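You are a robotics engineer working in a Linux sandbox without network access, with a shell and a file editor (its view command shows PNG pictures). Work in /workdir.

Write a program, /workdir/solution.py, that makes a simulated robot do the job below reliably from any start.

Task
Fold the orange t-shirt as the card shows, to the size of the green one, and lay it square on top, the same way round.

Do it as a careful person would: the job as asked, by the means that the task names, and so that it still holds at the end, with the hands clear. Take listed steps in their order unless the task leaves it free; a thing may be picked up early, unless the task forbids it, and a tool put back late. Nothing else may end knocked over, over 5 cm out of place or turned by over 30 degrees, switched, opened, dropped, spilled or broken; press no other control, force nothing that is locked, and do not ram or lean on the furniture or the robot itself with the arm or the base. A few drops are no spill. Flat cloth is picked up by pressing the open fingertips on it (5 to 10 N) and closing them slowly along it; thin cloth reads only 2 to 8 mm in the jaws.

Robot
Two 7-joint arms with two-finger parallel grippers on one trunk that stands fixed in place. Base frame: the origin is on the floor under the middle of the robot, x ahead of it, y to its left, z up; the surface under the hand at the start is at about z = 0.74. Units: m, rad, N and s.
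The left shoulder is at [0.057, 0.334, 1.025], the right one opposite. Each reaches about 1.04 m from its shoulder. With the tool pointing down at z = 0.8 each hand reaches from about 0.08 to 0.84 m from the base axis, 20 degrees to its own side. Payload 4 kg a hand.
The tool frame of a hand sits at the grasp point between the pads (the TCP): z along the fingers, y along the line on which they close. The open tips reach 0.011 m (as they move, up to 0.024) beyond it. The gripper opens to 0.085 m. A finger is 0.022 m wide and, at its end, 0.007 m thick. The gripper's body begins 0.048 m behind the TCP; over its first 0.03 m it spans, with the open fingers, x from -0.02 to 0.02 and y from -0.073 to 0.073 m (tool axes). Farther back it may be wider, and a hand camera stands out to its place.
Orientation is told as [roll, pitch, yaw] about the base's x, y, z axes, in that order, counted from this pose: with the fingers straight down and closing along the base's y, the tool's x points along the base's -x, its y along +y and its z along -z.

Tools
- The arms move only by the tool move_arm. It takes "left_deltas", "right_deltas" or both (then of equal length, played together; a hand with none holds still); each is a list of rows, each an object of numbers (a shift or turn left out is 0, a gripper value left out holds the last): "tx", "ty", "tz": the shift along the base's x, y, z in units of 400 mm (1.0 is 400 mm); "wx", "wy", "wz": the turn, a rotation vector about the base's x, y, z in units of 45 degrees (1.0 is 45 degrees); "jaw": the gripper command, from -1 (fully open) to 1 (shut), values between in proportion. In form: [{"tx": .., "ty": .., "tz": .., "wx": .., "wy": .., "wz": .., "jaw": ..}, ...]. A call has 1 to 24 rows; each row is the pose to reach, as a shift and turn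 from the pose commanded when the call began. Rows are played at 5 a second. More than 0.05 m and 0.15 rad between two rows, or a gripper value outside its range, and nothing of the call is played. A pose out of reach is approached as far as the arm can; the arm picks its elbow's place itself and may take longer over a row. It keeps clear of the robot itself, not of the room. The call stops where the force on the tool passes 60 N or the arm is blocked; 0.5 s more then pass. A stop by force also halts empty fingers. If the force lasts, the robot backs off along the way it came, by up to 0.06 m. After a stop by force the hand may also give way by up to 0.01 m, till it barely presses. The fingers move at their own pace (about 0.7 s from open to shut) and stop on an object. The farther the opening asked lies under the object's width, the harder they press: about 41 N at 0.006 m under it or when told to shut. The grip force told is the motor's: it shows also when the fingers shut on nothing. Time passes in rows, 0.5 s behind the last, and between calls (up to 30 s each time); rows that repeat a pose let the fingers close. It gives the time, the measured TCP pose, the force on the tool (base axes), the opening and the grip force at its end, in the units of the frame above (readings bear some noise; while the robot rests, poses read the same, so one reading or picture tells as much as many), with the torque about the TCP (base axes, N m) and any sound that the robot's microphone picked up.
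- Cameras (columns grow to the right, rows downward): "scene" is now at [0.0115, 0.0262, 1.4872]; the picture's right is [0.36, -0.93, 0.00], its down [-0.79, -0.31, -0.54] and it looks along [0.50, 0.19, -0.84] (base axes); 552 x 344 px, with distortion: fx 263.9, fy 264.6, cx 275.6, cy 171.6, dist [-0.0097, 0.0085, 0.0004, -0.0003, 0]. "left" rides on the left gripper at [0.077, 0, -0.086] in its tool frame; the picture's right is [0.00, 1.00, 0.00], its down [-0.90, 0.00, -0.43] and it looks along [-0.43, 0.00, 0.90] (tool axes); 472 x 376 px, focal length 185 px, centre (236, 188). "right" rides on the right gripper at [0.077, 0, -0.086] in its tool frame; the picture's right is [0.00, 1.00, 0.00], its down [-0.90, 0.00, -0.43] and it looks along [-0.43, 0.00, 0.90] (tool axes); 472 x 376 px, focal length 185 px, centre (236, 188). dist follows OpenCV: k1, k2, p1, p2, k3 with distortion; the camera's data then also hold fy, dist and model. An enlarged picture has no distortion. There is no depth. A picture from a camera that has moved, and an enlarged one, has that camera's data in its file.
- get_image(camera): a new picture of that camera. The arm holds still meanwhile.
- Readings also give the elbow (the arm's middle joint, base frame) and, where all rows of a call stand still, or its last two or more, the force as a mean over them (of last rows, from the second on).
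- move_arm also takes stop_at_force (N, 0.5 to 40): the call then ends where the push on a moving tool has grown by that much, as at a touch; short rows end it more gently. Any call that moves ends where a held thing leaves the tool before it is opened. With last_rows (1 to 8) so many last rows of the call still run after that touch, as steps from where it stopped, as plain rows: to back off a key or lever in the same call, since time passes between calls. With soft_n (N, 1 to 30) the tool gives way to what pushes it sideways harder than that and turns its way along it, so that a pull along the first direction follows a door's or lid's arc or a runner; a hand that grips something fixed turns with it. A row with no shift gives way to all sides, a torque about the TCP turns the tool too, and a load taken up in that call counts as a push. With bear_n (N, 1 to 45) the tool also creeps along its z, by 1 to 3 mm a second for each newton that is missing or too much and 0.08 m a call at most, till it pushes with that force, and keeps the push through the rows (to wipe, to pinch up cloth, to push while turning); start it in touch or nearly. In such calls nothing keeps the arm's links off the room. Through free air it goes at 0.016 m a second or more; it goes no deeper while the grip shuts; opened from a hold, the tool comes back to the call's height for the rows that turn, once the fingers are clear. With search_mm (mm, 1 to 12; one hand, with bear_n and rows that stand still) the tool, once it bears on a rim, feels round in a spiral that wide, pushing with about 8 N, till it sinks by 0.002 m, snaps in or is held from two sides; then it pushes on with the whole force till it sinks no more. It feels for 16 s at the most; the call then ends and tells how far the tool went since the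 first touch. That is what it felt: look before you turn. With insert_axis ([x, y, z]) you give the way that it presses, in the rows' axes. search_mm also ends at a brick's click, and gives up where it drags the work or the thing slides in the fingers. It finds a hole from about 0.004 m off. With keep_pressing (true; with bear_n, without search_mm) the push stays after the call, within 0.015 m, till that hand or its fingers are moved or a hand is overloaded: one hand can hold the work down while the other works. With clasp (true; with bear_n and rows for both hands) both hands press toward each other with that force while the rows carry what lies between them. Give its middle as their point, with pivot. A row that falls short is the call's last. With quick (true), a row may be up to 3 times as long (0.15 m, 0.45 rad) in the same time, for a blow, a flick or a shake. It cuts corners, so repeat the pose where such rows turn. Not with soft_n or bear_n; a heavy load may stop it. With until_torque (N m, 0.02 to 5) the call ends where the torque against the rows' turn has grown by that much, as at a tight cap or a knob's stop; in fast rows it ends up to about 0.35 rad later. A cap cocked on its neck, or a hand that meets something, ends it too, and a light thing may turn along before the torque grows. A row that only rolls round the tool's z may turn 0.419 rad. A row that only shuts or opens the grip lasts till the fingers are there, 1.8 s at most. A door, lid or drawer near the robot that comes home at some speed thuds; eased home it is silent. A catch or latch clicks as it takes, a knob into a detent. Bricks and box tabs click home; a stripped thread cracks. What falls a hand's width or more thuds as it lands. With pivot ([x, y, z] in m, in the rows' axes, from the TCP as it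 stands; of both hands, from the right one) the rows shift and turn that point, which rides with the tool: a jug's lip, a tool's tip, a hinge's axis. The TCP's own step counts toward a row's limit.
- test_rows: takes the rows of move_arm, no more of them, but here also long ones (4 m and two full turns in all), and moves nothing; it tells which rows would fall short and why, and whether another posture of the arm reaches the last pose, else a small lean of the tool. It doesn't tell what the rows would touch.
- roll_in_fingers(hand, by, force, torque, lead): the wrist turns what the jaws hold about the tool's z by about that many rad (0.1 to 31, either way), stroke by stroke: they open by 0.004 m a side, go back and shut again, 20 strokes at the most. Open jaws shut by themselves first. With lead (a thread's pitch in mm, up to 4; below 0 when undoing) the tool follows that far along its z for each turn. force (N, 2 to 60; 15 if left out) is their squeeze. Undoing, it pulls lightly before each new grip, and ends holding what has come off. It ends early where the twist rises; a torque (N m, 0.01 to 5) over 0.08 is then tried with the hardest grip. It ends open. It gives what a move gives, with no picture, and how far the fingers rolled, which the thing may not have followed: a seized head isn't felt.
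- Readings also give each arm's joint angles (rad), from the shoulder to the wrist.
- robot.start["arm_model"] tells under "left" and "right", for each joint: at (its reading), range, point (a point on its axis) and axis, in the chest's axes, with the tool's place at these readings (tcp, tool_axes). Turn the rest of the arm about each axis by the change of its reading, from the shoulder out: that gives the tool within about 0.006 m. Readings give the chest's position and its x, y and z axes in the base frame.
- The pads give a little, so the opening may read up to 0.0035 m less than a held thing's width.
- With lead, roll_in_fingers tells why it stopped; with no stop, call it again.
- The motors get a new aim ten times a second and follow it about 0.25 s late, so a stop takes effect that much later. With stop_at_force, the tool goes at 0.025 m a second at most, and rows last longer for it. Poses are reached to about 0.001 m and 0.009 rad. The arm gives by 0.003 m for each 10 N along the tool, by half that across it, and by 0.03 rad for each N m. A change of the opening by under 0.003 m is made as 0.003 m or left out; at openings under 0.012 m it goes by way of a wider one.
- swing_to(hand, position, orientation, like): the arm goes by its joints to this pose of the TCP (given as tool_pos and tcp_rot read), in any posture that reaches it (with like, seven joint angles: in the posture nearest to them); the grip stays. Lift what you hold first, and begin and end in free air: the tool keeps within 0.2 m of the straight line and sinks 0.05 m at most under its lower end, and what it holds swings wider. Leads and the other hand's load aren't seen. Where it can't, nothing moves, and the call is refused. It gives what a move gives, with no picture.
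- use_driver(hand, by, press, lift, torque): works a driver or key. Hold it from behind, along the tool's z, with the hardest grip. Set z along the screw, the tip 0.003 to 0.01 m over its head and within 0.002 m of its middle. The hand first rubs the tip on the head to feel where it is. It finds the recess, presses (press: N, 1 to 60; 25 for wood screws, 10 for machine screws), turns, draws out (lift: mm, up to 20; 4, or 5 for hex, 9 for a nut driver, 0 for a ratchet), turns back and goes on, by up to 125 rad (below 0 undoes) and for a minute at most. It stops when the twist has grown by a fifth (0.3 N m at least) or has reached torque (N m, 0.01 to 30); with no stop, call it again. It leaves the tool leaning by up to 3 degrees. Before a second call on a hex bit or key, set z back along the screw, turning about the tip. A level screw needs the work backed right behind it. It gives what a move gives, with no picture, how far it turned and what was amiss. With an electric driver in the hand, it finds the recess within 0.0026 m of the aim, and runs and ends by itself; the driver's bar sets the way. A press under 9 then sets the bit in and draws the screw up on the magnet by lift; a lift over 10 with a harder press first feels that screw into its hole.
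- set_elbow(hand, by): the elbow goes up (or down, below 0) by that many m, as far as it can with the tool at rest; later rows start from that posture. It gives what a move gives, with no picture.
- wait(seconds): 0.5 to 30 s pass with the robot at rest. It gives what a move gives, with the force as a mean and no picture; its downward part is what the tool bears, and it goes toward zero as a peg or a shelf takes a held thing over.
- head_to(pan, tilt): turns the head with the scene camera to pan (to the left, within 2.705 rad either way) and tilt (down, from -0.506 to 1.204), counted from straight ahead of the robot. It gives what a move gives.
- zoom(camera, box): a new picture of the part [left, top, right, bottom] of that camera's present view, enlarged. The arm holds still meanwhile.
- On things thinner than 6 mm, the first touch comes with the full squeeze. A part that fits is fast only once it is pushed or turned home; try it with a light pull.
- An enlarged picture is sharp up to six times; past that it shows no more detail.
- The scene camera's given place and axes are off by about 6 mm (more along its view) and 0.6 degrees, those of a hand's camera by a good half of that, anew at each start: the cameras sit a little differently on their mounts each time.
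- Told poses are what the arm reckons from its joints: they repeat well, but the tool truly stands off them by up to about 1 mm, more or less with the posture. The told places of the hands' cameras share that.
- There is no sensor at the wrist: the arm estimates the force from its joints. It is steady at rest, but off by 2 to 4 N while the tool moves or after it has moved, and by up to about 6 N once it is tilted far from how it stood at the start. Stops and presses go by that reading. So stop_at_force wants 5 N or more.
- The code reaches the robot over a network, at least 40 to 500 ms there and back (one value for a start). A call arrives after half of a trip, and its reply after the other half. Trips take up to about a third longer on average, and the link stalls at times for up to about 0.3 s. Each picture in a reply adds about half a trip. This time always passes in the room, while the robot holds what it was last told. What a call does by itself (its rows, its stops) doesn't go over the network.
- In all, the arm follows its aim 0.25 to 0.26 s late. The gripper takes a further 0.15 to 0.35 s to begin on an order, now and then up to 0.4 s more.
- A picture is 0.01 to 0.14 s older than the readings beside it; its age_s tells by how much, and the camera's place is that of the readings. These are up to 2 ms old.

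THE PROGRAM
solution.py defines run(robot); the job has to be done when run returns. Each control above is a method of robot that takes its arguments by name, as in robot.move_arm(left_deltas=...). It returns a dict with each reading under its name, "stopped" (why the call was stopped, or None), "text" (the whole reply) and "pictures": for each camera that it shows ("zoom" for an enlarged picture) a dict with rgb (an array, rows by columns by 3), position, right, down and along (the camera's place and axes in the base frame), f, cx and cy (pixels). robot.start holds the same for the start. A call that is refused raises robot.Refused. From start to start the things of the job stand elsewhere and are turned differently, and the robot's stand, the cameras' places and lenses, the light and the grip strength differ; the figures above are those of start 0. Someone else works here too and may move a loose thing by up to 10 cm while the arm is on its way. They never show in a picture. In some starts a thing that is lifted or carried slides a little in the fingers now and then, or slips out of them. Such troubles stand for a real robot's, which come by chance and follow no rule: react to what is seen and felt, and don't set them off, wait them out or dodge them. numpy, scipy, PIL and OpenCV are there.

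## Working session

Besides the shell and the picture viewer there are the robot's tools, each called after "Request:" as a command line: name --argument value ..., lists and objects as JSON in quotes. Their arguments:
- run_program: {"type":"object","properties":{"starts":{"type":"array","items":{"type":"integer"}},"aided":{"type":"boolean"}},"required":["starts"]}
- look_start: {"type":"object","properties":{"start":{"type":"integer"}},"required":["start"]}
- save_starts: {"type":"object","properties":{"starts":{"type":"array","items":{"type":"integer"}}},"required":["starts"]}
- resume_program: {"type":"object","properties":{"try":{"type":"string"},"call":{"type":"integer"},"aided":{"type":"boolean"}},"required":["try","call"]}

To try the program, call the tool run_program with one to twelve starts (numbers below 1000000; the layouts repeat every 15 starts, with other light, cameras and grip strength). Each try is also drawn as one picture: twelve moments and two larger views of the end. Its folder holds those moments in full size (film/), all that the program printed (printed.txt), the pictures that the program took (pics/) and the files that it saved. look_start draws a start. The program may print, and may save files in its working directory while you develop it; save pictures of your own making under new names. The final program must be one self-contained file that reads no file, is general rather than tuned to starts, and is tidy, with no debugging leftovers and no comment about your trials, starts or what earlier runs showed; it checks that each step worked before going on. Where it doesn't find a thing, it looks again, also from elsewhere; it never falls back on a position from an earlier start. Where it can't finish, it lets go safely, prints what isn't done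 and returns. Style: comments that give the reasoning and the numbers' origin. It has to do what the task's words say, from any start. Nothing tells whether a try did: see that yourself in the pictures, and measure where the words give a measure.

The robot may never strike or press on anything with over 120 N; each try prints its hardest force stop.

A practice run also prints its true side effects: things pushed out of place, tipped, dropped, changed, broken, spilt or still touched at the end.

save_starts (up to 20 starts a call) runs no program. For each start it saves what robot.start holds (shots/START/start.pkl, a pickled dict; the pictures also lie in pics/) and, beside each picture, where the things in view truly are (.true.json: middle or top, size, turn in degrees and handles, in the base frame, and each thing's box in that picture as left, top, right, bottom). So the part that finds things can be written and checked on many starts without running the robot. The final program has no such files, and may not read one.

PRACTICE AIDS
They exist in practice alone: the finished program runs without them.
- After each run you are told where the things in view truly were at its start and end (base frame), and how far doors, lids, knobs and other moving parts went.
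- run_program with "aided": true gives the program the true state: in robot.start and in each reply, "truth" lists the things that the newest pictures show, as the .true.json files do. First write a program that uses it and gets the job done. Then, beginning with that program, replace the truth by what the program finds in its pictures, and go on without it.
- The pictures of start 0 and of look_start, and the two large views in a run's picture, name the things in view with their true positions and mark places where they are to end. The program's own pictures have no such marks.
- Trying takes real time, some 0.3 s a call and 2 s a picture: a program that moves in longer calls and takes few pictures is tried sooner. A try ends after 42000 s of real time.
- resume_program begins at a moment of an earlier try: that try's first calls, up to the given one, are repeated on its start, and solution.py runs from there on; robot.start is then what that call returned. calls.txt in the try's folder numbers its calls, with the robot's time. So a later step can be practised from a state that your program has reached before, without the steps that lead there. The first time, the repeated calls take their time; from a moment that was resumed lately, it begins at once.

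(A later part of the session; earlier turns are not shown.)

```bash
cd /workdir/dev; sed -n 420,760p main.py
```

```text
        return Rotation.from_euler("ZXY", [self.yaw, -sideways, forward], degrees=True) * FINGERS_DOWN

    def tcp(self):
        return self.tip - self.rotation().apply(up(TIP))

    def moved(self, shift, **changes):
        return replace(self, tip=self.tip + shift, **changes)

    def toward(self, other, t):
        return Pose(self.tip + (other.tip - self.tip) * t, self.yaw + (other.yaw - self.yaw) * t,
                    self.lean + (other.lean - self.lean) * t, other.opening)

    def raised_by_lean(self, opening=0.0):
        """Lifted by as much as the lean dips a fingertip's corner (22 mm wide, 7 mm thick)."""
        forward, sideways = np.radians(np.abs(self.tilts()))
        dip = 0.011 * np.sin(forward) * np.cos(sideways) + (opening / 2 + 0.007) * np.sin(sideways)
        return self.moved(up(dip))


def facing(hand, tip, deg, lean=0.0, apart=0.0, opening=None):
    """A hand whose jaws close along the heading deg, leaning that way and away from the other hand."""
    side = HANDS[hand]
    return Pose(tip, wrap(deg) + 90 * side, lean * unit(deg) + apart * side * unit(deg + 90), opening)


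def stretch(hand, pose):
    wrist = pose.tip - pose.rotation().apply(up(WRIST))
    return np.linalg.norm(wrist - SHOULDER * [1, HANDS[hand], 1])


def in_reach(hand, pose, way=None, spare=0.015):
    """The pose with the least added lean along way that leaves the arm's reach that much to spare."""
    if way is None:
        way = unit(heading(pose.tip - SHOULDER * [1, HANDS[hand], 1]))
    best, least = pose, np.inf
    for lean in sorted(range(-49, 50), key=abs):    # at 50 degrees the gripper's body nears the table
        leaning = replace(pose, lean=pose.lean + lean * way)
        distance = stretch(hand, leaning)
        miss = max(NEAREST - distance, distance - FARTHEST) + spare
        if miss <= 0:
            return leaning
        if miss < least:
            best, least = leaning, miss
    return best


class Arms:
    def __init__(self, robot):
        self.robot = robot
        self.reading = robot.start
        self.pose = {hand: self.measured(hand, 0.0) for hand in HANDS}
        self.give = dict.fromkeys(HANDS, 0.0)   # how far a pressing hand's aim lies beyond it

    def rotation(self, hand):
        return Rotation.from_euler("xyz", self.reading[f"{hand}_tcp_rot"]) * FINGERS_DOWN

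    def measured(self, hand, yaw_near):
        rotation = self.rotation(hand)
        yaw, sideways, forward = (rotation * FINGERS_DOWN.inv()).as_euler("ZXY", degrees=True)
        return Pose(self.reading[f"{hand}_tool_pos"] + rotation.apply(up(TIP)), yaw_near + wrap(yaw - yaw_near),
                    forward * unit(yaw) - sideways * unit(yaw + 90))

    def holds(self, hand):
        return HELD < self.reading[f"{hand}_grip_width"] < OPENING * 2 / 3

    def rows(self, hand, poses):
        rotation = self.rotation(hand)
        origin = self.reading[f"{hand}_tool_pos"] + rotation.apply(up(self.give[hand]))
        rows = []
        for pose in poses:
            shift = (pose.tcp() - origin) / 0.4     # rows count in 0.4 m and in 45 degrees
            turn = (pose.rotation() * rotation.inv()).as_rotvec(degrees=True) / 45
            row = dict(zip(("tx", "ty", "tz", "wx", "wy", "wz"), map(float, (*shift, *turn))))
            if pose.opening is not None:
                row["jaw"] = float(1 - 2 * pose.opening / FULL_OPENING)
            rows.append(row)
        return rows

    def filled(self, ways, step):
        """The hands' ways, of equally many poses, with rows put in wherever a step is too long."""
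        paths = {hand: [] for hand in ways}
        last = self.pose
        for poses in zip(*ways.values()):
            goals = dict(zip(ways, poses))
            count = 1
            for hand, goal in goals.items():
                turn = np.hypot(goal.yaw - last[hand].yaw, np.linalg.norm(goal.lean - last[hand].lean))
                distance = np.linalg.norm(goal.tcp() - last[hand].tcp())
                count = max(count, int(np.ceil(distance / step)), int(np.ceil(turn / 7.5)))
            for hand, goal in goals.items():
                paths[hand] += [last[hand].toward(goal, (i + 1) / count) for i in range(count)]
            last = goals
        return paths

    def move(self, ways, step=0.045, press=0):
        """Take the hands together through their poses, pressing down with that force.

        0.045 m and 7.5 degrees a row are a tenth under what a row may do.
        """
        paths = self.filled(ways, step)
        shortfalls = 0
        while count := len(next(iter(paths.values()))):
            done = int(np.ceil(count / np.ceil(count / 24)))    # calls of even length, 24 rows at most
            options = {f"{hand}_deltas": self.rows(hand, path[:done]) for hand, path in paths.items()}
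            self.reading = self.robot.move_arm(**options, **({"bear_n": press} if press else {}))
            short = re.search(r"out of reach.*?row (\d+)", self.reading["text"])
            stopped = self.reading["stopped"]
            done = min(done, int(short[1])) if short else done
            for hand, path in paths.items():
                goal = path[done - 1]
                self.pose[hand] = self.measured(hand, goal.yaw) if press or short or stopped else goal
                self.give[hand] = 0.0003 * press    # the arm gives by 3 mm for 10 N
            shortfalls += bool(short)
            if stopped or shortfalls > 4:
                raise Trouble(f"a move ended early: {stopped or 'out of reach'}")
            # A row that falls short ends its call, but the rows after it may well be in reach.
            paths = self.filled({hand: path[done:] for hand, path in paths.items()}, step)

    def progress(self, ways):
        """The index of the pose on those ways that the hands have come to."""
        hand = next(iter(ways))
        return np.argmin([np.linalg.norm(pose.tip - self.pose[hand].tip) for pose in ways[hand]])

    def swing(self, hand, pose, wrist):
        """Go to the pose by the joints, elbow up and with the last joint near wrist (rad)."""
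        angles = (pose.rotation() * FINGERS_DOWN.inv()).as_euler("xyz")
        self.reading = self.robot.swing_to(hand=hand, position=pose.tcp().tolist(),
                                           orientation=angles.tolist(), like=ELBOW_UP + [wrist])
        self.pose[hand] = self.measured(hand, pose.yaw)
        self.give[hand] = 0.0

    def lift(self, by):
        self.move({hand: [in_reach(hand, pose.moved(up(by), opening=None), spare=0.022)]
                   for hand, pose in self.pose.items()})

    def pinch(self, poses, inward):
        """Press the open fingers on the cloth's edge and close them slowly.

        The hands shift inward meanwhile, so that the inner finger stands still and makes no wrinkle.
        The jaws start a row or more later than the arm: they are told a row ahead, and go in the
        smallest steps they make (3 mm), so that their delay hardly changes the bite.
        """
        steps = int((max(pose.opening for pose in poses.values()) - LAST_GAP) / 0.0033)
        ways = {}
        for hand, pose in poses.items():
            own = int((pose.opening - LAST_GAP) / 0.0033)
            gaps = [pose.opening] * (3 + steps - own) + list(np.linspace(pose.opening, LAST_GAP, own + 1)) + [0.0] * 4
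            ways[hand] = [pose.moved(inward * ((pose.opening - max(before, 2 * HALF_BITE)) / 2), opening=gap)
                          for before, gap in zip(gaps, gaps[1:])]
        self.move(ways, press=PINCH_FORCE)
        self.check_grip(poses, "the pinch took no cloth")

    def check_grip(self, hands, complaint):
        for hand in hands:
            if not self.holds(hand):
                raise Trouble(f"{complaint} ({hand} hand)")

    def release(self, hands, way, wipe=OPENING, rise=0.012):
        """Open, and leave low over the held edge, so that the trailing finger strokes it down."""
        ways = {}
        for hand in hands:
            pose = replace(self.pose[hand], opening=OPENING)
            opened = [pose.moved(up(0.004))] * 3    # three rows give the fingers time
            ways[hand] = opened + [in_reach(hand, pose.moved(way * wipe + up(rise))),
                                   in_reach(hand, pose.moved(way * (wipe + 0.005) + up(0.045)))]
        self.move(ways, step=0.015)


# ------------------------------------------------------------------- the job

class Job:
    def __init__(self, robot):
        self.eyes = Eyes(robot)
        self.arms = Arms(robot)
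        self.rim = None             # the orange shirt's outline as last seen
        self.collar = None          # and the heading of its collar
        self.collar_side = None     # +1 if the collar lay to the left at first, -1 if to the right
        self.length = self.half_width = None    # of the open shirt
        self.table_edge = None
        self.pile = self.pile_top = self.pile_in_scene = None

    def steps(self):
        return [("measuring the shirts", self.survey),
                ("folding the near side in", lambda: self.fold_side(far=False)),
                ("folding the far side in", lambda: self.fold_side(far=True)),
                ("folding the hem up to the collar", self.fold_hem),
                ("turning the shirt over onto the pile", self.turn_over),
                ("laying it square and neat", self.check_result)]

    def repeat(self, attempt):
        """Repeat attempt, which begins with a look, until it says that nothing is left to do."""
        trouble = Trouble("it doesn't come right")
        for _ in range(ROUNDS):
            try:
                if attempt():
                    return
            except Trouble as new:
                trouble = new
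                print(f"trying again: {new}")
                self.let_go()
        raise trouble

    def let_go(self):
        self.arms.move({hand: [replace(pose, opening=OPENING)] * 2 for hand, pose in self.arms.pose.items()})
        self.arms.lift(0.03)

    @staticmethod
    def parked(hand, y):
        """Mid-reach, high up and to both sides of y, the hands hide no shirt from the scene camera."""
        return facing(hand, np.array([0.49, y + 0.26 * HANDS[hand], TABLE + 0.29]), 0, apart=18)

    def look(self, z, near):
        if min(pose.tip[2] for pose in self.arms.pose.values()) < TABLE + 0.15:
            self.arms.lift(0.06)    # straight up first, clear of the cloth and the pile
        self.arms.move({hand: [in_reach(hand, self.parked(hand, near[1]))] for hand in HANDS})
        self.rim = self.eyes.find("orange", z, 1.0, near)[0]
        return self.rim

    def come_down(self, poses):
        """Lower the hands to the cloth, after a last look that it hasn't been moved meanwhile."""
        self.arms.move({hand: [in_reach(hand, pose.moved(up(0.07)), spare=0.003)] for hand, pose in poses.items()})
        for hand, pose in poses.items():
            rim = self.eyes.view(hand).outline("orange", pose.tip, 0.15, self.rim.middle[2])
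            # Two cameras see a thick edge up to 12 mm apart; shadows may spoil some of the outline.
            if rim is None or rim.share_on(self.rim, 0.012) < 0.7:
                raise Trouble("the shirt isn't where it was seen")
        self.arms.move({hand: [pose.moved(up(0.02)), pose] for hand, pose in poses.items()})

    def carry(self, ways):
        """Move with the hands holding; if one loses the cloth, it is taken back the way it came."""
        start = dict(self.arms.pose)
        try:
            self.arms.move(ways)
            self.arms.check_grip(ways, "the cloth slipped out")
        except Trouble:
            self.take_back(ways, start, self.arms.progress(ways))
            raise

    def take_back(self, ways, start, got):
        self.arms.move({hand: way[got::-1] + [start[hand].moved(up(0.008))] for hand, way in ways.items()})

    # ---- measuring

    def survey(self):
        def attempt():
            middle = next(self.eyes.search("orange", FLAT), None)
            y = 0.0 if middle is None else middle[1]    # the hands may hide it until they are parked
            shots = []
            for half_turns, wrist in ((1, -2.0), (0, 1.2)):
                for hand, side in HANDS.items():
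                    pose = self.parked(hand, y)
                    self.arms.swing(hand, replace(pose, yaw=pose.yaw + 180 * side * half_turns,
                                                  lean=pose.lean / (1 + half_turns)), wrist)
                shots += [(hand, self.eyes.view(hand).picture) for hand in HANDS]
            rim, view = self.eyes.find("orange", FLAT, 1.0, middle)
            mounts, agreement = calibrate([("scene", view.picture)] + shots, rim.middle)
            if agreement < 0.7:
                raise Trouble("the cameras disagree on where the shirt lies")
            self.eyes.mounts = mounts
            self.eyes.look_round(0.0)
            self.table_edge = table_edge(self.eyes.wide, rim.middle[1])
            self.rim = self.eyes.find("orange", FLAT, 1.0, rim.middle)[0]
            frame, self.length = shirt_frame(self.rim, collar_heading(self.rim))
            u, v = frame.uv(self.rim.points)
            self.half_width = np.median(np.abs(v[(u > 0.02) & (u < 0.4 * self.length)]))    # below the sleeves
            self.collar = frame.deg
            self.collar_side = np.sign(frame.u[1])
            self.measure_pile()
            return True

        self.repeat(attempt)

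    def view_from_above(self, middle):
        """The right hand's view straight down from 0.3 m; its camera looks 25 degrees off the fingers."""
        tip = np.array([middle[0], middle[1] - 0.12, TABLE + 0.24])
        self.arms.move({"right": [in_reach("right", facing("right", tip, 0, apart=25, opening=FULL_OPENING))]})
        return self.eyes.view("right")

    def measure_pile(self):
        rough_top = TABLE + 0.04    # only to aim the cameras, whose two views then give the height
        rim = self.eyes.find("green", rough_top, 0.5)[0]
        above = self.view_from_above(rim.middle)
        rim, scene = self.eyes.find("green", rough_top, 0.5, rim.middle)
        self.pile_top = top_height(scene, above, rim.middle)
        # The rounded sides show about 6 mm under the top.
        rims = [view.outline("green", rim.middle, 0.2, self.pile_top - 0.006) for view in (above, scene)]
        if None in rims or rims[0].share_on(rims[1], 0.012) < 0.7:
            raise Trouble("the cameras disagree on where the pile stands")
        self.pile = measure_packet(rims[0], folded_collar_heading(rims[0]))
        self.pile_in_scene = rims[1]

    def pile_stands(self):
        """Whether most of what shows of the pile's outline is where it was, to the blur of an edge."""
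        old = self.pile_in_scene
        rim = self.eyes.zoom(old.middle, 0.5).outline("green", old.middle, 0.2, old.middle[2])
        return rim is not None and rim.share_on(old, 0.004) > 0.6

    def follow_pile(self):
        """With the hands full, shift the pile's measures by as much as the scene camera shows."""
        old = self.pile_in_scene
        rim = self.eyes.find("green", old.middle[2], 0.5, old.middle)[0]
        before = measure_packet(old, self.pile.frame.deg).frame
        now = measure_packet(rim, folded_collar_heading(rim))
        if not now.has_size_of(self.pile, 0.02):
            raise Trouble("the pile is partly hidden")
        self.pile.frame = Frame(now.frame.at(*before.uv(self.pile.frame.origin)),
                                wrap(self.pile.frame.deg + now.frame.deg - before.deg))
        self.pile_in_scene = rim

    # ---- sliding

    def slide(self, frame, goal, spots, yaws):
        """Press a closed hand on each spot (u, v) and draw the shirt from frame to goal."""
        turn = wrap(goal.deg - frame.deg)
        centre = np.mean(list(spots.values()), axis=0)
        distance = max(np.linalg.norm(frame.at(*spot) - goal.at(*spot)) for spot in spots.values())
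        ways = {hand: [] for hand in spots}
        # Three rows to bear down, then 0.02 m a row; all in one call, so the press is never let off.
        for t in (0, 0, 0, *eased(min(21, int(distance / 0.02) + 3))):
            now = Frame(frame.at(*centre) * (1 - t) + goal.at(*centre) * t, frame.deg + turn * t)
            for hand, spot in spots.items():
                tip = now.at(*(spot - centre), FLAT + 0.003)
                ways[hand].append(in_reach(hand, Pose(tip, yaws[hand] + turn * t, np.zeros(3), 0.0)))
        self.come_down({hand: way[0] for hand, way in ways.items()})
        self.arms.move(ways, press=DRAG_FORCE)
        self.collar = goal.deg
        return goal.at(self.length / 2, 0)

    # ---- step 2: sides and sleeves in

    def fold_side(self, far):
        def attempt():
            nonlocal near
            rim = self.look(FLAT, near)
            frame = shirt_frame(rim, self.collar, self.half_width)[0]
            near, self.collar = rim.middle, frame.deg
            away = np.sign(frame.v[0])
            sign = away if far else -away
            hem_hand, sleeve_hand = ("right", "left") if frame.u[1] > 0 else ("left", "right")
            u, v = frame.uv(rim.points)
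            v = sign * v
```

```bash
cd /workdir/dev; sed -n 760,1080p main.py
```

```text
            v = sign * v
            upper = u > self.length / 2
            sleeve = v[upper].max()
            # The side is taken a finger's width from the hem. The sleeve is taken at its tip, a
            # little toward its closed upper edge: at the open cuff the plies would part.
            spots = {hem_hand: (0.02, edge(v, np.abs(u - 0.025) < 0.015, 1) + OFF_EDGE),
                     sleeve_hand: (u[upper & (v > sleeve - 0.003)].mean() + 0.007, sleeve + OFF_EDGE)}
            # What reaches less than a bite past the fold line is folded in already.
            spots = {hand: spot for hand, spot in spots.items() if spot[1] > self.pile.width / 2 + OPENING}
            if not spots:
                return True
            goal = self.place_for_side(frame, far, sleeve_hand, sleeve)
            if goal:
                # Pressed near both ends and on the near half, the cloth follows without bunching.
                held = -0.07 * away
                near = self.slide(frame, goal, {hem_hand: (0.07, held), sleeve_hand: (self.length - 0.09, held)},
                                  {hand: wrap(frame.deg + 90 * away) + 90 * side for hand, side in HANDS.items()})
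            else:
                self.carry_side(frame, sign, spots, hem_hand)
            return False

        near = self.rim.middle
        self.repeat(attempt)

    def place_for_side(self, frame, far, sleeve_hand, sleeve):
        """Where the shirt has to be slid before that side can be pinched, or None if it can now.

        The shirt is to lie crosswise, so that each hand has one end of the side before it.
        """
        deg = 90 * np.sign(frame.u[1])
        middle = frame.at(self.length / 2, 0)
        if far:
            # As far out as the sleeve's tip is still reached, within 0.40 to 0.46: any nearer,
            # the fold would end too close to the shoulder for the bent arm.
            tip = np.array([sleeve - WIDE_OPENING / 2, middle[1] + self.length / 4 * np.sign(deg), TABLE])
            for x in np.linspace(0.46, 0.40, 13):
                if stretch(sleeve_hand, facing(sleeve_hand, tip + [x, 0, 0], 0, apart=10)) <= FARTHEST - 0.02:
                    break
            fits = abs(middle[0] - x) < 0.02
        else:
            # The sleeve's tip has to lie on the table, and no nearer than the bent arm reaches.
            x = max(0.27, self.table_edge + 0.03) + sleeve
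            fits = x - 0.025 < middle[0] < x + 0.08
        if fits and abs(wrap(frame.deg - deg)) < 10:
            return None
        return Frame(np.array([x, middle[1], 0.0]) - unit(deg) * self.length / 2, deg)

    def carry_side(self, frame, sign, spots, hem_hand):
        """Pinch the side at the spots (u, distance from the middle) and swing it over the fold line."""
        inward = -sign * frame.v
        across = heading(frame.v * np.sign(frame.v[0]))
        poses = {}
        for hand, (u, v) in spots.items():
            opening = OPENING if hand == hem_hand else WIDE_OPENING
            pose = facing(hand, frame.at(u, sign * (v - opening / 2), FLAT), across, opening=opening)
            poses[hand] = in_reach(hand, pose, frame.u, spare=0.005).raised_by_lean()
        self.come_down(poses)
        self.arms.pinch(poses, inward)
        hinge = self.pile.width / 2 + SIDE_BEND
        ways = {hand: [] for hand in poses}
        for hand, pose in poses.items():
            u, v = spots[hand]
            radius = v - pose.opening + HALF_BITE - hinge
            # The flap ends on top of the other layers; near its bend it stands higher.
            farther, higher = (TAPER, 0.014) if hand == hem_hand else (SLEEVE_TAPER, 0.010)
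            for t in eased(14):
                # An arc a fifth flatter than a half circle keeps the flap slack: it can't drag the
                # shirt. The hands lean 30 degrees with it, so that the bite falls forward when let go.
                tip = frame.at(u, sign * (hinge + radius * np.cos(np.pi * t) - farther * t),
                               pose.tip[2] + higher * t + 0.8 * radius * np.sin(np.pi * t))
                ways[hand].append(in_reach(hand, Pose(tip, pose.yaw, pose.lean + inward * 30 * t),
                                           unit(across), spare=0.003 + 0.03 * t))
        self.carry(ways)
        self.arms.release(poses, inward)

    # ---- step 3: hem up to the collar

    def fold_hem(self):
        def attempt():
            nonlocal near
            rim = self.look(STRIP, near)
            strip = measure_packet(rim, self.collar)
            near, self.collar = rim.middle, strip.frame.deg
            if strip.length < self.pile.length + 0.04:
                return True
            if strip.length < self.length - 0.04 or abs(strip.width - self.pile.width) > EDGE_LIMIT:
                raise Trouble("the shirt doesn't lie as a straight strip")
            if not self.pile_stands():
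                self.measure_pile()
                return False
            # Lengthwise, collar toward the robot: both hands then work side by side, and turning
            # it over leaves the collar pointing away, as on the pile. The hem is kept in reach
            # (0.735), the collar on the table, and the leaning right hand clear of the pile.
            goal = Frame([np.clip(self.table_edge + 0.035 + self.length, 0.70, 0.735),
                          max(0.08, self.pile_in_scene.middle[1] + 0.31)], 180)
            off = strip.frame.origin - goal.origin
            if abs(wrap(goal.deg - strip.frame.deg)) > 8 or not -0.03 < off[0] < 0.012 or abs(off[1]) > 0.04:
                near = self.turn_strip(strip.frame, goal)
            else:
                self.carry_hem(strip.frame)
            return False

        near = self.rim.middle
        self.repeat(attempt)

    def turn_strip(self, frame, goal):
        hem_hand, collar_hand = ("right", "left") if self.collar_side > 0 else ("left", "right")
        turn = wrap(goal.deg - frame.deg)
        # The hands turn with the cloth, so they start turned back, to end within the wrists' range.
        yaws = {hem_hand: 45 * HANDS[hem_hand] - turn, collar_hand: 180 * HANDS[collar_hand] - turn}
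        # Near the ends, where the flaps overlap, they pin every layer and leave no tail to swing.
        near = self.slide(frame, goal, {hem_hand: (0.05, 0), collar_hand: (self.length - 0.045, 0)}, yaws)
        # One hand now stands behind the other: they go up and apart before they turn.
        self.arms.lift(0.10)
        self.arms.move({hand: [in_reach(hand, pose.moved(np.array([0, 0.16 * HANDS[hand], 0.04])))]
                        for hand, pose in self.arms.pose.items()})
        return near

    def carry_hem(self, frame):
        aside = {hand: -side * HEM_GRIP * self.pile.width / 2 for hand, side in HANDS.items()}
        poses = {}
        for hand, v in aside.items():
            tip = frame.at(OPENING / 2 - OFF_EDGE, v, FLAT + 0.001)
            pose = facing(hand, tip, frame.deg - 180, apart=APART, opening=OPENING)
            poses[hand] = in_reach(hand, pose, frame.v, spare=0.002).raised_by_lean()
        self.come_down(poses)
        self.arms.pinch(poses, frame.u)
        hinge = self.length - self.pile.length - HEM_BEND
        radius = hinge - (OPENING - OFF_EDGE - HALF_BITE)
        ways = {hand: [] for hand in poses}
        for hand, pose in poses.items():
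            for t in eased(22):
                # The same slack arc as for the sides. It ends 0.02 m up, on the collar half's
                # layers, and with half the lean, as the wrists are close to the shoulders there.
                tip = frame.at(hinge - radius * np.cos(np.pi * t), aside[hand],
                               pose.tip[2] + 0.02 * t + 0.8 * radius * np.sin(np.pi * t))
                ways[hand].append(in_reach(hand, Pose(tip, pose.yaw, pose.lean + frame.u * 15 * t),
                                           frame.u, spare=0.002 + 0.016 * t))
        self.carry(ways)
        self.arms.release(poses, frame.u)

    # ---- step 4: turn over, on the pile

    def turn_over(self):
        def attempt():
            rim = self.look(PACKET, self.rim.middle)
            packet = measure_packet(rim, self.collar)
            if not packet.has_size_of(self.pile, 0.04):
                raise Trouble("the folded shirt hasn't the size of the pile")
            if not self.pile_stands():
                self.measure_pile()
                return False
            if np.linalg.norm((rim.middle - self.pile_in_scene.middle)[:2]) < self.pile.width:
                raise Trouble("the shirt lies against the pile, where it can't be taken up")
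            self.pinch_fold(packet.frame)
            start = dict(self.arms.pose)
            holds = self.hanging_up(packet.frame)
            self.carry(self.ways_of(holds))
            try:
                self.lay_on_pile(holds[-1])
            except Trouble:
                self.take_back(self.ways_of(holds), start, -1)
                raise
            return True

        self.repeat(attempt)
        # This stroke smooths the fold out to its end; sinking only half way to the layers, it
        # doesn't drag the shirt along.
        inside = max(self.pile.frame.uv(pose.tip)[0] for pose in self.arms.pose.values())
        self.arms.release(HANDS, -self.pile.frame.u, wipe=inside + OFF_EDGE, rise=-0.008)

    def pair(self, hold):
        """Both hands on the fold. A hold is the point between them, their heading and their lean."""
        middle, (deg, lean) = hold[:3], hold[3:]
        aside = unit(deg + 90) * FOLD_GRIP * self.pile.width / 2
        return {hand: in_reach(hand, facing(hand, middle + side * aside, deg, lean, APART), unit(deg), spare=0.005)
                for hand, side in HANDS.items()}

    def ways_of(self, holds):
        pairs = [self.pair(hold) for hold in holds]
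        return {hand: [pair[hand] for pair in pairs] for hand in HANDS}

    def pinch_fold(self, frame):
        # Seen from the robot, the fold's round top shows 5 mm beyond its foot.
        middle = frame.at(FOLD_OFF + FOLD_OPENING / 2, 0, TABLE + 0.001)
        poses = {hand: replace(pose, opening=FOLD_OPENING).raised_by_lean(FOLD_OPENING)
                 for hand, pose in self.pair(np.r_[middle, frame.deg - 180, FOLD_LEAN]).items()}
        self.come_down(poses)
        self.arms.pinch(poses, frame.u)

    def hanging_up(self, frame):
        """The holds that raise the fold until the shirt hangs, its front now facing away.

        They arch over half the shirt's length, so that it peels off the table and isn't dragged.
        """
        start = np.mean([pose.tip for pose in self.arms.pose.values()], axis=0)
        height = self.pile_top - TABLE + self.pile.length + CLEARANCE
        return [np.r_[start + frame.u * self.pile.length / 2 * (1 - np.cos(t * np.pi / 2))
                      + up(height * np.sin(t * np.pi / 2)), wrap(frame.deg - 180), FOLD_LEAN * (1 - t)]
                for t in eased(18)]

    def convey(self, start, end):
        """Carry the hanging shirt from hold to hold, at 0.12 m/s, at which it hardly swings."""
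        rows = int(np.linalg.norm(end[:3] - start[:3]) / 0.024) + 2
        self.arms.move(self.ways_of([start + (end - start) * t for t in eased(rows)]))
        self.arms.check_grip(HANDS, "the fold slipped out")
        return end

    def laying_down(self, turn):
        """The holds that touch the collar down at the pile's far edge and draw the fold back over it."""
        line = Frame(self.pile.frame.at(LAY_INSIDE, 0), self.pile.frame.deg + turn)
        run = self.pile.length + LAY_BEYOND - LAY_INSIDE
        high, low = self.pile_top + self.pile.length + CLEARANCE, self.pile_top + LAY_HEIGHT
        ready = high - 0.04     # the collar then hangs some 2 cm over the pile
        holds = [np.r_[line.at(run, 0, high + (ready - high) * t), line.deg, LAY_LEAN] for t in (0, *eased(4))]
        for t in eased(18):
            bow = 0.3 * t * (1 - t)     # back a little sooner than down: the cloth stays taut
            tip = line.at(run * (1 - t - bow), 0, low + (ready - low) * (1 - t + bow))
            holds.append(np.r_[tip, line.deg, LAY_LEAN * (1 - t)])
        return holds

    def lay_on_pile(self, aside):
        """Take the shirt from the hold aside to the pile and lay it down there, still holding it.

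        If it can't be drawn square, the hands take it up again and lay it turned the other way.
        """
        hold, turn, lays = aside, 0.0, 0
        for _ in range(ROUNDS):
            above, *holds = self.laying_down(turn)
            hold = self.convey(hold, above)
            if not self.pile_stands():
                hold = self.convey(hold, aside)     # from there the shirt hides none of the pile
                self.follow_pile()
                continue
            ways = self.ways_of(holds)
            try:
                self.arms.move(ways)
            except Trouble:     # a shirt that slips when half laid is best laid down in full
                self.arms.move({hand: way[self.arms.progress(ways):] for hand, way in ways.items()})
            lays += 1
            last, skew = self.draw_square(holds[-1])
            if abs(skew) < SKEW or lays == LAYS or not all(map(self.arms.holds, HANDS)):
                return
            turn = last[3] - self.pile.frame.deg - skew
            self.arms.move(self.ways_of(holds[-2::-1]))
        raise Trouble("the pile doesn't stay in place")

    def draw_square(self, hold):
        """Draw the laid shirt back until its neck is over the pile's; gives the last hold and skew.

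        Each bite is a few mm deeper or shallower than the other, and cloth can't be pushed. So the
        shirt is laid a little too far out, and each hand draws by as much as its own side needs.
        """
        spacing = FOLD_GRIP * self.pile.width
        for draws in range(DRAWS + 1):
            beyond, skew = self.offsets_on_pile(hold)
            lever = np.radians(skew) * spacing / 2
            left, right = np.clip([beyond - lever, beyond + lever], 0, 0.015)
            if max(left, right) < IN_PLACE or draws == DRAWS or not all(map(self.arms.holds, HANDS)):
                break
            step = np.r_[-self.pile.frame.u * (left + right) / 2, np.degrees((left - right) / spacing), 0]
            self.arms.move(self.ways_of([hold + step * t for t in eased(3)]))
            hold = hold + step
        return hold, skew

    def offsets_on_pile(self, hold):
        """How far the held shirt's neck lies beyond the pile's, and its skew; zeros if unseen."""
        pile = self.pile.frame
        reach = 0.75 * self.pile.length     # just below the sloping shoulders
        necks, sides = [], []
        for hand, side in HANDS.items():    # each hand's camera sees the neck and its own side
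            rim = self.eyes.view(hand).outline("orange", pile.at(reach / 2, 0), 0.2, self.pile_top + ON_PILE)
            if rim is None:
                return 0.0, 0.0
            u, v = pile.uv(rim.points[rim.clear])
            ahead = (np.abs(v) < 0.015) & (u > reach)
            beside = (np.abs(u - reach) < 0.025) & (side * v > self.pile.width / 4)
            if not (ahead.any() and beside.any()):
                return 0.0, 0.0
            necks.append(edge(u, ahead, 1))
            sides.append(edge(v, beside, side))
        return np.mean(necks) - self.pile.neck, np.degrees(np.arctan2(np.mean(sides), reach - pile.uv(hold[:3])[0]))

    def check_result(self):
        pile = self.pile
        middle = pile.frame.at(pile.length / 2, 0)
        self.arms.lift(0.09)
        self.arms.move({"left": [self.parked("left", 0.0)]})
        rim = self.view_from_above(middle).outline("orange", middle, 0.22, self.pile_top + ON_PILE)
        if rim is None:
            raise Trouble("the shirt isn't on the pile")
        shirt = measure_packet(rim, pile.frame.deg)
        corners = [(along, side) for along in (0, 1) for side in (-0.5, 0.5)]
        off = max(np.abs(np.array(pile.frame.uv(shirt.frame.at(along * shirt.length, side * shirt.width)))
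                         - [along * pile.length, side * pile.width]).max() for along, side in corners)
        report = (f"{shirt.length:.3f} x {shirt.width:.3f} m on a pile of {pile.length:.3f} x {pile.width:.3f}, "
                  f"edges within {off:.3f}, {shirt.stick_out:.3f} sticks out")
        if not shirt.has_size_of(pile, EDGE_LIMIT) or off > EDGE_LIMIT or shirt.stick_out > STICK_OUT_LIMIT:
            raise Trouble(report)
        print(f"folded and on the pile: {report}")


def run(robot):
    job = Job(robot)
    steps = job.steps()
    for done, (_, step) in enumerate(steps):
        try:
            step()
        # A ValueError comes of an outline so unlike a shirt's that a measure finds no points on it.
        except (Trouble, robot.Refused, ValueError) as trouble:
            print(f"not done: {', '.join(name for name, _ in steps[done:])} ({trouble})")
            try:
                job.let_go()
                job.arms.lift(0.08)
            except (Trouble, robot.Refused) as stuck:
                print(f"the hands couldn't be lifted clear ({stuck})")
            return
```

```bash
cd /workdir/dev; cat h2.py mk.py rep3.py; cat fake2.py | head -150; diff main_019.py main.py | head -150
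```

```text
# ======================= development harness =======================
import json as _json, traceback as _tb, pickle as _pk
LOG = open('log.txt', 'w')
def log(*a): print(*a, file=LOG, flush=True)
def mm(x): return np.round(np.array(x) * 1e3).astype(int).tolist()
class Spy:
    def __init__(s, robot): s.r = robot; s.start = robot.start; s.Refused = robot.Refused; s.truth = {}; s.n = 0
    def __getattr__(s, name):
        def call(**kw):
            r = getattr(s.r, name)(**kw); s.n += 1
            for t in r.get('truth', []): s.truth[t['name']] = t
            return r
        return call
def _wrap(owner, name, after):
    f = getattr(owner, name)
    def g(*a, **k):
        r = f(*a, **k); after(r, *a); return r
    setattr(owner, name, g)
_run = run
def run(robot):
    G = globals(); v = VARS.get(str((robot.start['pictures']['scene']['f'], robot.start['left_tool_pos'][0])), {}); log(v)
    G.update(VARS.get('all', {})); G.update(v); spy = Spy(robot); jobs = []
    def tell(tag, j):
        A = j.arms
        log('TRUTH', tag, _json.dumps(dict(n=spy.n, o=spy.truth.get('orange t-shirt'), g=spy.truth.get('folded green t-shirt'),
            tips=[p.tip.tolist() for p in A.pose.values()], tilts=[[float(x) for x in p.tilts()] for p in A.pose.values()], w=[A.reading[h + '_grip_width'] for h in HANDS])))
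    _wrap(Job, '__init__', lambda r, job, *a: jobs.append(job))
    _wrap(Job, 'look', lambda r, j, *a: tell('look', j))
    _wrap(Arms, 'pinch', lambda r, *a: tell('pinch', jobs[0]))
    _wrap(Job, 'convey', lambda r, j, *a: (j.eyes.zoom(r[:3] - up(0.11), 0.5), tell('hung', j)))
    _wrap(Job, 'offsets_on_pile', lambda r, j, *a: (log('offsets %.1f %.1f' % (r[0] * 1e3, r[1])), tell('laid', j)))
    _wrap(Job, 'survey', lambda r, j: _pk.dump(dict(mounts=j.eyes.mounts), open('mounts.pkl', 'wb')))
    try:
        _run(spy); j = jobs[0]; tell('end', j); j.eyes.zoom(j.pile.frame.at(j.pile.length / 2, 0, 0.8), 0.4)
    except Exception:
        log(_tb.format_exc()); print(_tb.format_exc()[-80:])
import pickle,sys
def make(files,vars_,all_={}):
    V={}
    for s,v in vars_.items():
        st=pickle.load(open(f'/workdir/shots/{s}/start.pkl','rb'))
        V[str((st['pictures']['scene']['f'],st['left_tool_pos'][0]))]=v
    assert len(V)==len(vars_)
    V['all']=all_
    open('/workdir/solution.py','w').write(''.join(open('/workdir/dev/'+f).read() for f in files)+'\nVARS='+repr(V)+'\n')
    print(list(vars_))
# rep3.py pre [starts]: report on aided runs made with h2.py
from rep2 import *
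import re,json
pre=sys.argv[1]; ns=sys.argv[2].split(',') if len(sys.argv)>2 else sorted([d.split('start')[1] for d in glob.glob(f'/workdir/runs/{pre}_start*')],key=int); ims=[]; zs=[]
def widths(r,F,us):
    u,w=F.uv(r.points); return mm([np.ptp(w[np.abs(u-a)<.005]) for a in us])
for n in ns:
  try:
    d=f'/workdir/runs/{pre}_start{n}'; t=open(d+'/log.txt').read(); M=pickle.load(open(d+'/mounts.pkl','rb'))['mounts'] if 0 else mounts(d)
    T=[(m[1],json.loads(m[2])) for m in re.finditer(r'TRUTH (\w+) (\{.*\})',t)]; g=T[-1][1]['g']; F=Frame(g['centre'],g['yaw']+90); f=lambda P:mm(F.uv(np.array(P)))
    P=[]
    for z in pics(d,'zoom'):
        v=View(load(z),M['scene']); r=v.outline('orange',[.4,.1],.25,PACKET)
        if r is not None and r.whole and abs(v.hit(np.array([0,0,1.]),STRIP)[1]-r.middle[1])<.12 and np.ptp(r.points[:,1])<.23 and np.ptp(r.points[:,0])<.26 and abs(r.middle[0]-.38)<.04: P.append(r)
    k=measure_packet(P[-1],180); s=f"{n:>3} {t.splitlines()[0]} packet {mm(k.length)} {widths(P[-1],k.frame,[.025,.1,.17])}"
    for tag,x in T:
        o=x['o']; tips=np.array(x['tips']); mid=tips.mean(0)
        if tag=='hung':
            G=Frame(mid,heading(tips[0]-tips[1])-90); q=lambda P:mm([G.uv(np.array(P))[1],mid[2]-P[2]])
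            s+=f"\n     hung w{np.round(np.array(x['w'])*1e3,1).tolist()} neck{q(o['neck'])} hem{q(o['own_corners'][0])}{q(o['own_corners'][1])}"
        if tag=='laid': s+=f" >h{mm(F.uv(tips)[0])}n{f(o['neck'])}"
    o=T[-1][1]['o']; v=View(load(pics(d,'right')[-1]),M['right']); rim=v.outline('orange',F.origin,0.22,0.803); pk=measure_packet(rim,F.deg); u,w=F.uv(rim.points)
    print(s+f"\n     end top {o['top_z']} neck{f(o['neck'])} u{mm([u.min(),u.max()])} v{mm([w.min(),w.max()])} box{mm([np.ptp(u),np.ptp(w)])} widths{widths(rim,pk.frame,[.025,.1,.17])} out {mm(pk.stick_out)} ang {wrap(pk.frame.deg-F.deg):.1f}")
    im,px=rect(v,F,0.803); cv2.rectangle(im,px(.1145,.0945),px(-.1145,-.0945),(0,255,255),1); ims.append(label(im,n))
    zs.append(label(cv2.resize(load(pics(d,'zoom')[-1])['rgb'][20:320,100:452],(312,266)),n))
  except Exception as e: print(n,'ERR',repr(e))
sheet(ims,6,'/tmp/a.png'); sheet(zs,6,'/tmp/b.png')
# offline stand-in: flat-shaded renderer, paper-like cloth; checks row limits and the program's logic
import pickle,json,runpy,sys,numpy as np,os,cv2,time
from scipy.spatial.transform import Rotation as Rot
R0=Rot.from_matrix(np.diag([-1.,1,-1]))
class Refused(Exception): pass
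def unit(d): return np.array([np.cos(np.radians(d)),np.sin(np.radians(d))])
SH=np.array([(0,.1655),(.265,.1655),(.262,.20),(.336,.259),(.42,.165),(.449,.053),(.437,.03),(.434,0)]); SH=np.r_[SH,SH[-2::-1]*[1,-1]]
PK=np.array([(0,.09),(.205,.09),(.221,.053),(.209,.03),(.206,0)]); PK=np.r_[PK,PK[-2::-1]*[1,-1]]
def put(P,o,d): return o+P[:,:1]*unit(d)+P[:,1:]*unit(d+90)
def mask(P):
    m=np.zeros((1500,1500),np.uint8); cv2.fillPoly(m,[np.int32((P+[0,.75])*1000*16)],1,shift=4); return m
def warp(m,A,b):   # p -> A p + b, in m
    o=np.array([0,.75]); return cv2.warpAffine(m,np.c_[A,(b+o-A@o)*1000],(1500,1500),flags=cv2.INTER_NEAREST)
class Fake:
    Refused=Refused
    def __init__(s,n,events={}):
        s.start=pickle.load(open(f'/workdir/shots/{n}/start.pkl','rb')); s.n=0; s.events=dict(events)
        T={t['name']:t for c in ('scene','left','right') for t in json.load(open(f'/workdir/shots/{n}/pics/000_{c}.true.json'))['things']}
        o=T['orange t-shirt']; hem=np.mean(o['own_corners'][:2],0)[:2]; d=np.array(o['neck'])[:2]-hem
        s.shirt=mask(put(SH,hem,np.degrees(np.arctan2(d[1],d[0])))); s.z=0.743
        g=T.get('folded green t-shirt',dict(centre=[.45,-.3],yaw=-90)); s.pd=g['yaw']+90; s.po=np.array(g['centre'][:2])-unit(s.pd)*.11
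        s.edge=0.27 if o['centre'][0]>0.56 else 0.22
        s.st={k:v for k,v in s.start.items() if k!='pictures'}; s.st.update(text='',stopped=None); s.pan=0.37; s.w={'left':.085,'right':.085}; s.held={}
        s.rng=np.random.default_rng(n); s.err={c:s.rng.normal(size=6)*np.array([.006]*3+[.003]*3)*(1 if c=='scene' else .55) for c in ('scene','left','right')}
        s.tex=cv2.GaussianBlur(s.rng.random((1500,1500)).astype(np.float32),(0,0),5); s.tex=(s.tex>0.51); s.npinch=0
    def R(s,h): return Rot.from_euler('xyz',s.st[h+'_tcp_rot'])*R0
    def tip(s,h): return np.array(s.st[h+'_tool_pos'])+s.R(h).apply([0,0,.024])
    def tick(s,dt,what):
        s.n+=1; s.st=dict(s.st); s.st['time']+=dt
        if os.environ.get('V'): print('  ',s.n,what,*[np.round(s.tip(h),3) for h in s.w],s.w)
        e=s.events.pop(s.n,None)
        if e=='shirt': s.shirt=warp(s.shirt,np.eye(2),np.array([0.03,0.07]))
        if e=='pile': s.po=s.po+[0.04,-0.06]; s.pd+=8
        if e=='slip': s.held.pop('left',None); s.st['left_grip_width']=0.0
        return s.st
    def move_arm(s,**kw):
        s.st=dict(s.st); a={h:s.tip(h) for h in s.w}; w0=dict(s.w); hs=[]
        for h in s.w:
            rows=kw.get(h+'_deltas')
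            if not rows: continue
            assert 1<=len(rows)<=24; hs.append(h); json.dumps(rows)
            pd=np.zeros(3); pr=Rot.identity()
            for i,r in enumerate(rows):
                d=np.array([r.get(k,0) for k in('tx','ty','tz')])*.4; R=Rot.from_rotvec(np.array([r.get(k,0) for k in('wx','wy','wz')])*np.pi/4)
                if np.linalg.norm(d-pd)>0.05 or (R*pr.inv()).magnitude()>0.15 or abs(r.get('jaw',0))>1: raise AssertionError(f'{h} row {i} of {len(rows)} {np.linalg.norm(d-pd)} {(R*pr.inv()).magnitude()} {r}')
                pd,pr=d,R
                if 'jaw' in r: s.w[h]=(1-r['jaw'])/2*.085
                Rn=R*s.R(h); p=np.array(s.st[h+'_tool_pos'])+d; st=np.linalg.norm(p-Rn.apply([0,0,.3095])-[.06,.333*(1 if h=='left' else -1),1.025])
                if not .246<st<.722: print('    reach',s.n+1,h,i,round(st,3))
                if (p+Rn.apply([0,0,.024]))[2]<0.737: print('    low',s.n+1,h,i,(p+Rn.apply([0,0,.024]))[2])
            s.st[h+'_tool_pos']=(np.array(s.st[h+'_tool_pos'])+pd).tolist()
            s.st[h+'_tcp_rot']=(pr*Rot.from_euler('xyz',s.st[h+'_tcp_rot'])).as_euler('xyz').tolist(); n=len(rows)
        b={h:s.tip(h) for h in s.w}
        if kw.get('bear_n') and w0[hs[0]]<1e-4:
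            an=lambda q:np.arctan2(*(q['left']-q['right'])[1::-1]); A=Rot.from_euler('z',an(b)-an(a)).as_matrix()[:2,:2]
            s.shirt=warp(s.shirt,A,(b['left']+b['right'])[:2]/2-A@(a['left']+a['right'])[:2]/2)
        elif kw.get('bear_n'):
            s.held={h:b[h] for h in hs if s.shirt[int((b[h][1]+.75)*1e3),int(b[h][0]*1e3)]}; s.npinch+=1
        elif s.held and max(s.w[h] for h in s.held)>0.01:
            p=np.mean(list(s.held.values()),0); q=np.mean([a[h] for h in s.held],0); d=(q-p)[:2]
            if q[2]>0.79 and q[1]<-0.1:
                s.shirt=mask(put(PK,q[:2]-unit(s.pd)*.034,s.pd)); s.z=0.80
            elif np.linalg.norm(d)>0.03:
                nn=d/np.linalg.norm(d); c=(p+q)[:2]/2@nn; Y,X=np.mgrid[:1500,:1500]; sd=X*1e-3*nn[0]+(Y*1e-3-.75)*nn[1]-c
                bend=0.013 if s.shirt.sum()>1.0e5 else -0.010
                s.shirt=(s.shirt*(sd>bend))|warp((s.shirt*(sd<=-abs(bend))).astype(np.uint8),np.eye(2)-2*np.outer(nn,nn),2*c*nn); s.shirt=s.shirt.astype(np.uint8)
            s.held={}
        for h in s.w: s.st[h+'_grip_width']=0.003 if h in s.held else s.w[h]
        return s.tick(n*0.2+0.7,f'move {n} {kw.get("bear_n","")}')
    def swing_to(s,hand,position,orientation,like):
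        s.st=dict(s.st); s.st[hand+'_tool_pos']=position; s.st[hand+'_tcp_rot']=orientation; return s.tick(4,'swing')
    def head_to(s,pan,tilt): s.pan=pan; return s.tick(1,'head')
    def cam(s,c):
        if c=='scene':
            Z=Rot.from_euler('z',s.pan); return dict(position=Z.apply([.0134,0,1.4841]),right=Z.apply([0,-1.,0]),down=Z.apply([-.8672,0,-.498]),along=Z.apply([.498,0,-.8672]),f=264,cx=276,cy=172),(552,344)
        R=s.R(c); return dict(position=np.array(s.st[c+'_tool_pos'])+R.apply([.077,0,-.086]),right=R.apply([0,1.,0]),down=R.apply([-.9028,0,-.43]),along=R.apply([-.43,0,.9028]),f=185,cx=236,cy=188),(472,376)
    def draw(s,c,p,size):
        A=np.array([p['right'],p['down'],p['along']]); e=s.err[c]; o=p['position']+e[3:]@A; A=Rot.from_rotvec(e[:3]).as_matrix()@A
        v,u=np.mgrid[:size[1],:size[0]]+0.5; D=np.stack([(u-p['cx'])/p['f'],(v-p['cy'])/p['f'],np.ones_like(u)],-1)@A
        def at(z): return o[:2]+D[...,:2]*((z-o[2])/np.minimum(D[...,2:],-1e-3))
        def look(m,z): P=np.float32((at(z)+[0,.75])*1e3); return cv2.remap(m.astype(np.uint8),P,None,cv2.INTER_NEAREST)>0
        im=np.full((*u.shape,3),150.); im[at(.74)[...,0]<s.edge]=50
        def shirt(): im[look(s.shirt,s.z)]=(215,130,85)
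        if s.z<.78: shirt()
        g=mask(put(PK,s.po,s.pd)); im[look(g,.78)]=(95,135,100); im[look(cv2.erode(g,np.ones((70,70)))&s.tex,.786)]=(200,200,200)
        if s.z>.78: shirt()
        return dict(p,rgb=np.uint8(np.clip(cv2.GaussianBlur(im,(0,0),.7)+s.rng.normal(size=im.shape)*2,0,255)))
    def get_image(s,camera): return dict(s.tick(.5,'image '+camera),pictures={camera:s.draw(camera,*s.cam(camera))})
    def zoom(s,camera,box):
        p,(W,H)=s.cam(camera); assert 0<=box[0]<box[2]<=W and 0<=box[1]<box[3]<=H,box; json.dumps(box); k=W/(box[2]-box[0])
        p.update(f=p['f']*k,cx=(p['cx']-box[0])*k,cy=(p['cy']-box[1])*k)
        return dict(s.tick(.5,'zoom'),pictures={'zoom':s.draw(camera,p,(W,H))})
if __name__=='__main__':
    os.chdir('/tmp'); ev=eval(os.environ.get('EV','{}'))
    for n in sys.argv[2:]:
        f=Fake(int(n),ev); t=time.time(); runpy.run_path(sys.argv[1])['run'](f); print(n,'calls',f.n,'t',round(f.st['time']),'pinches',f.npinch,'cpu',round(time.time()-t))
42a43
> LAST_GAP = 0.013        # under 12 mm the jaws make no small steps, so from here they shut in one
50a52
> SLEEVE_TAPER = 0.008
54a57,58
> FOLD_OPENING = 0.04
> FOLD_OFF = 0.005
57c61
< LAY_BEYOND = 0.045      # how far the hands have come back by the time the sinking collar touches
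---
> LAY_BEYOND = 0.040      # how far the hands have come back by the time the sinking collar touches
59c63
< LAY_INSIDE = 0.05       # what falls back when the fingers open: the bite and those 15 mm
---
> LAY_INSIDE = 0.065      # the deepest bite and those 15 mm: up to there the hands don't drag the shirt
61,62c65,68
< SKEW = 1.5              # 5 mm at the collar, about what the hand cameras can tell
< LAYS = 3
---
> IN_PLACE = 0.003        # about what the hand cameras can tell
> DRAWS = 5               # two take up the slack, two draw the shirt home, and one is to spare
> SKEW = 2.5              # 7 mm at the collar
> LAYS = 2
319a326
>     neck: float     # the length along the middle, where the neck dips between the collar's points
337c344
<     return Packet(frame, length, width, max(np.abs(v).max() - width / 2, -u.min()))
---
>     return Packet(frame, length, width, max(np.abs(v).max() - width / 2, -u.min()), edge(u, np.abs(v) < 0.015, 1))
551a559,560
>         The jaws start a row or more later than the arm: they are told a row ahead, and go in the
>         smallest steps they make (3 mm), so that their delay hardly changes the bite.
552a562
>         steps = int((max(pose.opening for pose in poses.values()) - LAST_GAP) / 0.0033)
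555,557c565,568
<             shift = inward * (pose.opening / 2 - HALF_BITE)
<             closing = [pose.moved(shift * t, opening=pose.opening * (1 - t)) for t in np.linspace(0, 1, 7)]
<             ways[hand] = [pose] + closing + [closing[-1]] * 2   # time to bear down, and to shut
---
>             own = int((pose.opening - LAST_GAP) / 0.0033)
>             gaps = [pose.opening] * (3 + steps - own) + list(np.linspace(pose.opening, LAST_GAP, own + 1)) + [0.0] * 4
>             ways[hand] = [pose.moved(inward * ((pose.opening - max(before, 2 * HALF_BITE)) / 2), opening=gap)
>                           for before, gap in zip(gaps, gaps[1:])]
813c824
<             farther, higher = (TAPER, 0.014) if hand == hem_hand else (0.0, 0.010)
---
>             farther, higher = (TAPER, 0.014) if hand == hem_hand else (SLEEVE_TAPER, 0.010)
917c928,929
<         self.arms.release(HANDS, -self.pile.frame.u, wipe=LAY_INSIDE + OFF_EDGE, rise=-0.008)
---
>         inside = max(self.pile.frame.uv(pose.tip)[0] for pose in self.arms.pose.values())
>         self.arms.release(HANDS, -self.pile.frame.u, wipe=inside + OFF_EDGE, rise=-0.008)
932,933c944,945
<         middle = frame.at(0.005 + WIDE_OPENING / 2, 0, TABLE + 0.001)
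<         poses = {hand: replace(pose, opening=WIDE_OPENING).raised_by_lean(WIDE_OPENING)
---
>         middle = frame.at(FOLD_OFF + FOLD_OPENING / 2, 0, TABLE + 0.001)
>         poses = {hand: replace(pose, opening=FOLD_OPENING).raised_by_lean(FOLD_OPENING)
972,973c984
<         A fold that sits a little askew in the fingers puts the collar off to one side. That shows
<         while the hands still hold, so they take the shirt up again and lay it turned the other way.
---
>         If it can't be drawn square, the hands take it up again and lay it turned the other way.
989c1000
<             skew = self.skew_on_pile()
---
>             last, skew = self.draw_square(holds[-1])
992c1003
<             turn -= skew
---
>             turn = last[3] - self.pile.frame.deg - skew
996,997c1007,1026
<     def skew_on_pile(self):
<         """The angle by which the held shirt's collar half is off the pile's middle line; 0 if unseen."""
---
>     def draw_square(self, hold):
>         """Draw the laid shirt back until its neck is over the pile's; gives the last hold and skew.
> 
>         Each bite is a few mm deeper or shallower than the other, and cloth can't be pushed. So the
>         shirt is laid a little too far out, and each hand draws by as much as its own side needs.
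>         """
>         spacing = FOLD_GRIP * self.pile.width
>         for draws in range(DRAWS + 1):
>             beyond, skew = self.offsets_on_pile(hold)
>             lever = np.radians(skew) * spacing / 2
>             left, right = np.clip([beyond - lever, beyond + lever], 0, 0.015)
>             if max(left, right) < IN_PLACE or draws == DRAWS or not all(map(self.arms.holds, HANDS)):
>                 break
>             step = np.r_[-self.pile.frame.u * (left + right) / 2, np.degrees((left - right) / spacing), 0]
>             self.arms.move(self.ways_of([hold + step * t for t in eased(3)]))
>             hold = hold + step
>         return hold, skew
> 
>     def offsets_on_pile(self, hold):
>         """How far the held shirt's neck lies beyond the pile's, and its skew; zeros if unseen."""
1000,1001c1029,1030
<         sides = []
<         for hand, side in HANDS.items():    # each hand's camera sees its own side
---
>         necks, sides = [], []
>         for hand, side in HANDS.items():    # each hand's camera sees the neck and its own side
1004c1033
<                 return 0.0
---
>                 return 0.0, 0.0
1005a1035
>             ahead = (np.abs(v) < 0.015) & (u > reach)
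1007,1008c1037,1039
<             if not beside.any():
<                 return 0.0
---
>             if not (ahead.any() and beside.any()):
>                 return 0.0, 0.0
>             necks.append(edge(u, ahead, 1))
1010c1041
<         return np.degrees(np.arctan2(np.mean(sides), reach - LAY_INSIDE))
---
>         return np.mean(necks) - self.pile.neck, np.degrees(np.arctan2(np.mean(sides), reach - pile.uv(hold[:3])[0]))
```

```bash
cd /workdir/dev; timeout 500 python fake2.py /workdir/dev/main.py 0 3 7 2>&1 | tail -20
```

```text
trying again: the shirt doesn't lie as a straight strip
trying again: the shirt doesn't lie as a straight strip
trying again: the shirt doesn't lie as a straight strip
trying again: the shirt doesn't lie as a straight strip
trying again: the shirt doesn't lie as a straight strip
trying again: the shirt doesn't lie as a straight strip
trying again: the shirt doesn't lie as a straight strip
not done: folding the hem up to the collar, turning the shirt over onto the pile, laying it square and neat (the shirt doesn't lie as a straight strip)
0 calls 81 t 102 pinches 2 cpu 4
not done: laying it square and neat (0.222 x 0.180 m on a pile of 0.221 x 0.180, edges within 0.031, 0.001 sticks out)
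3 calls 95 t 151 pinches 4 cpu 4
not done: laying it square and neat (0.221 x 0.181 m on a pile of 0.221 x 0.180, edges within 0.031, 0.001 sticks out)
7 calls 95 t 151 pinches 4 cpu 4
```

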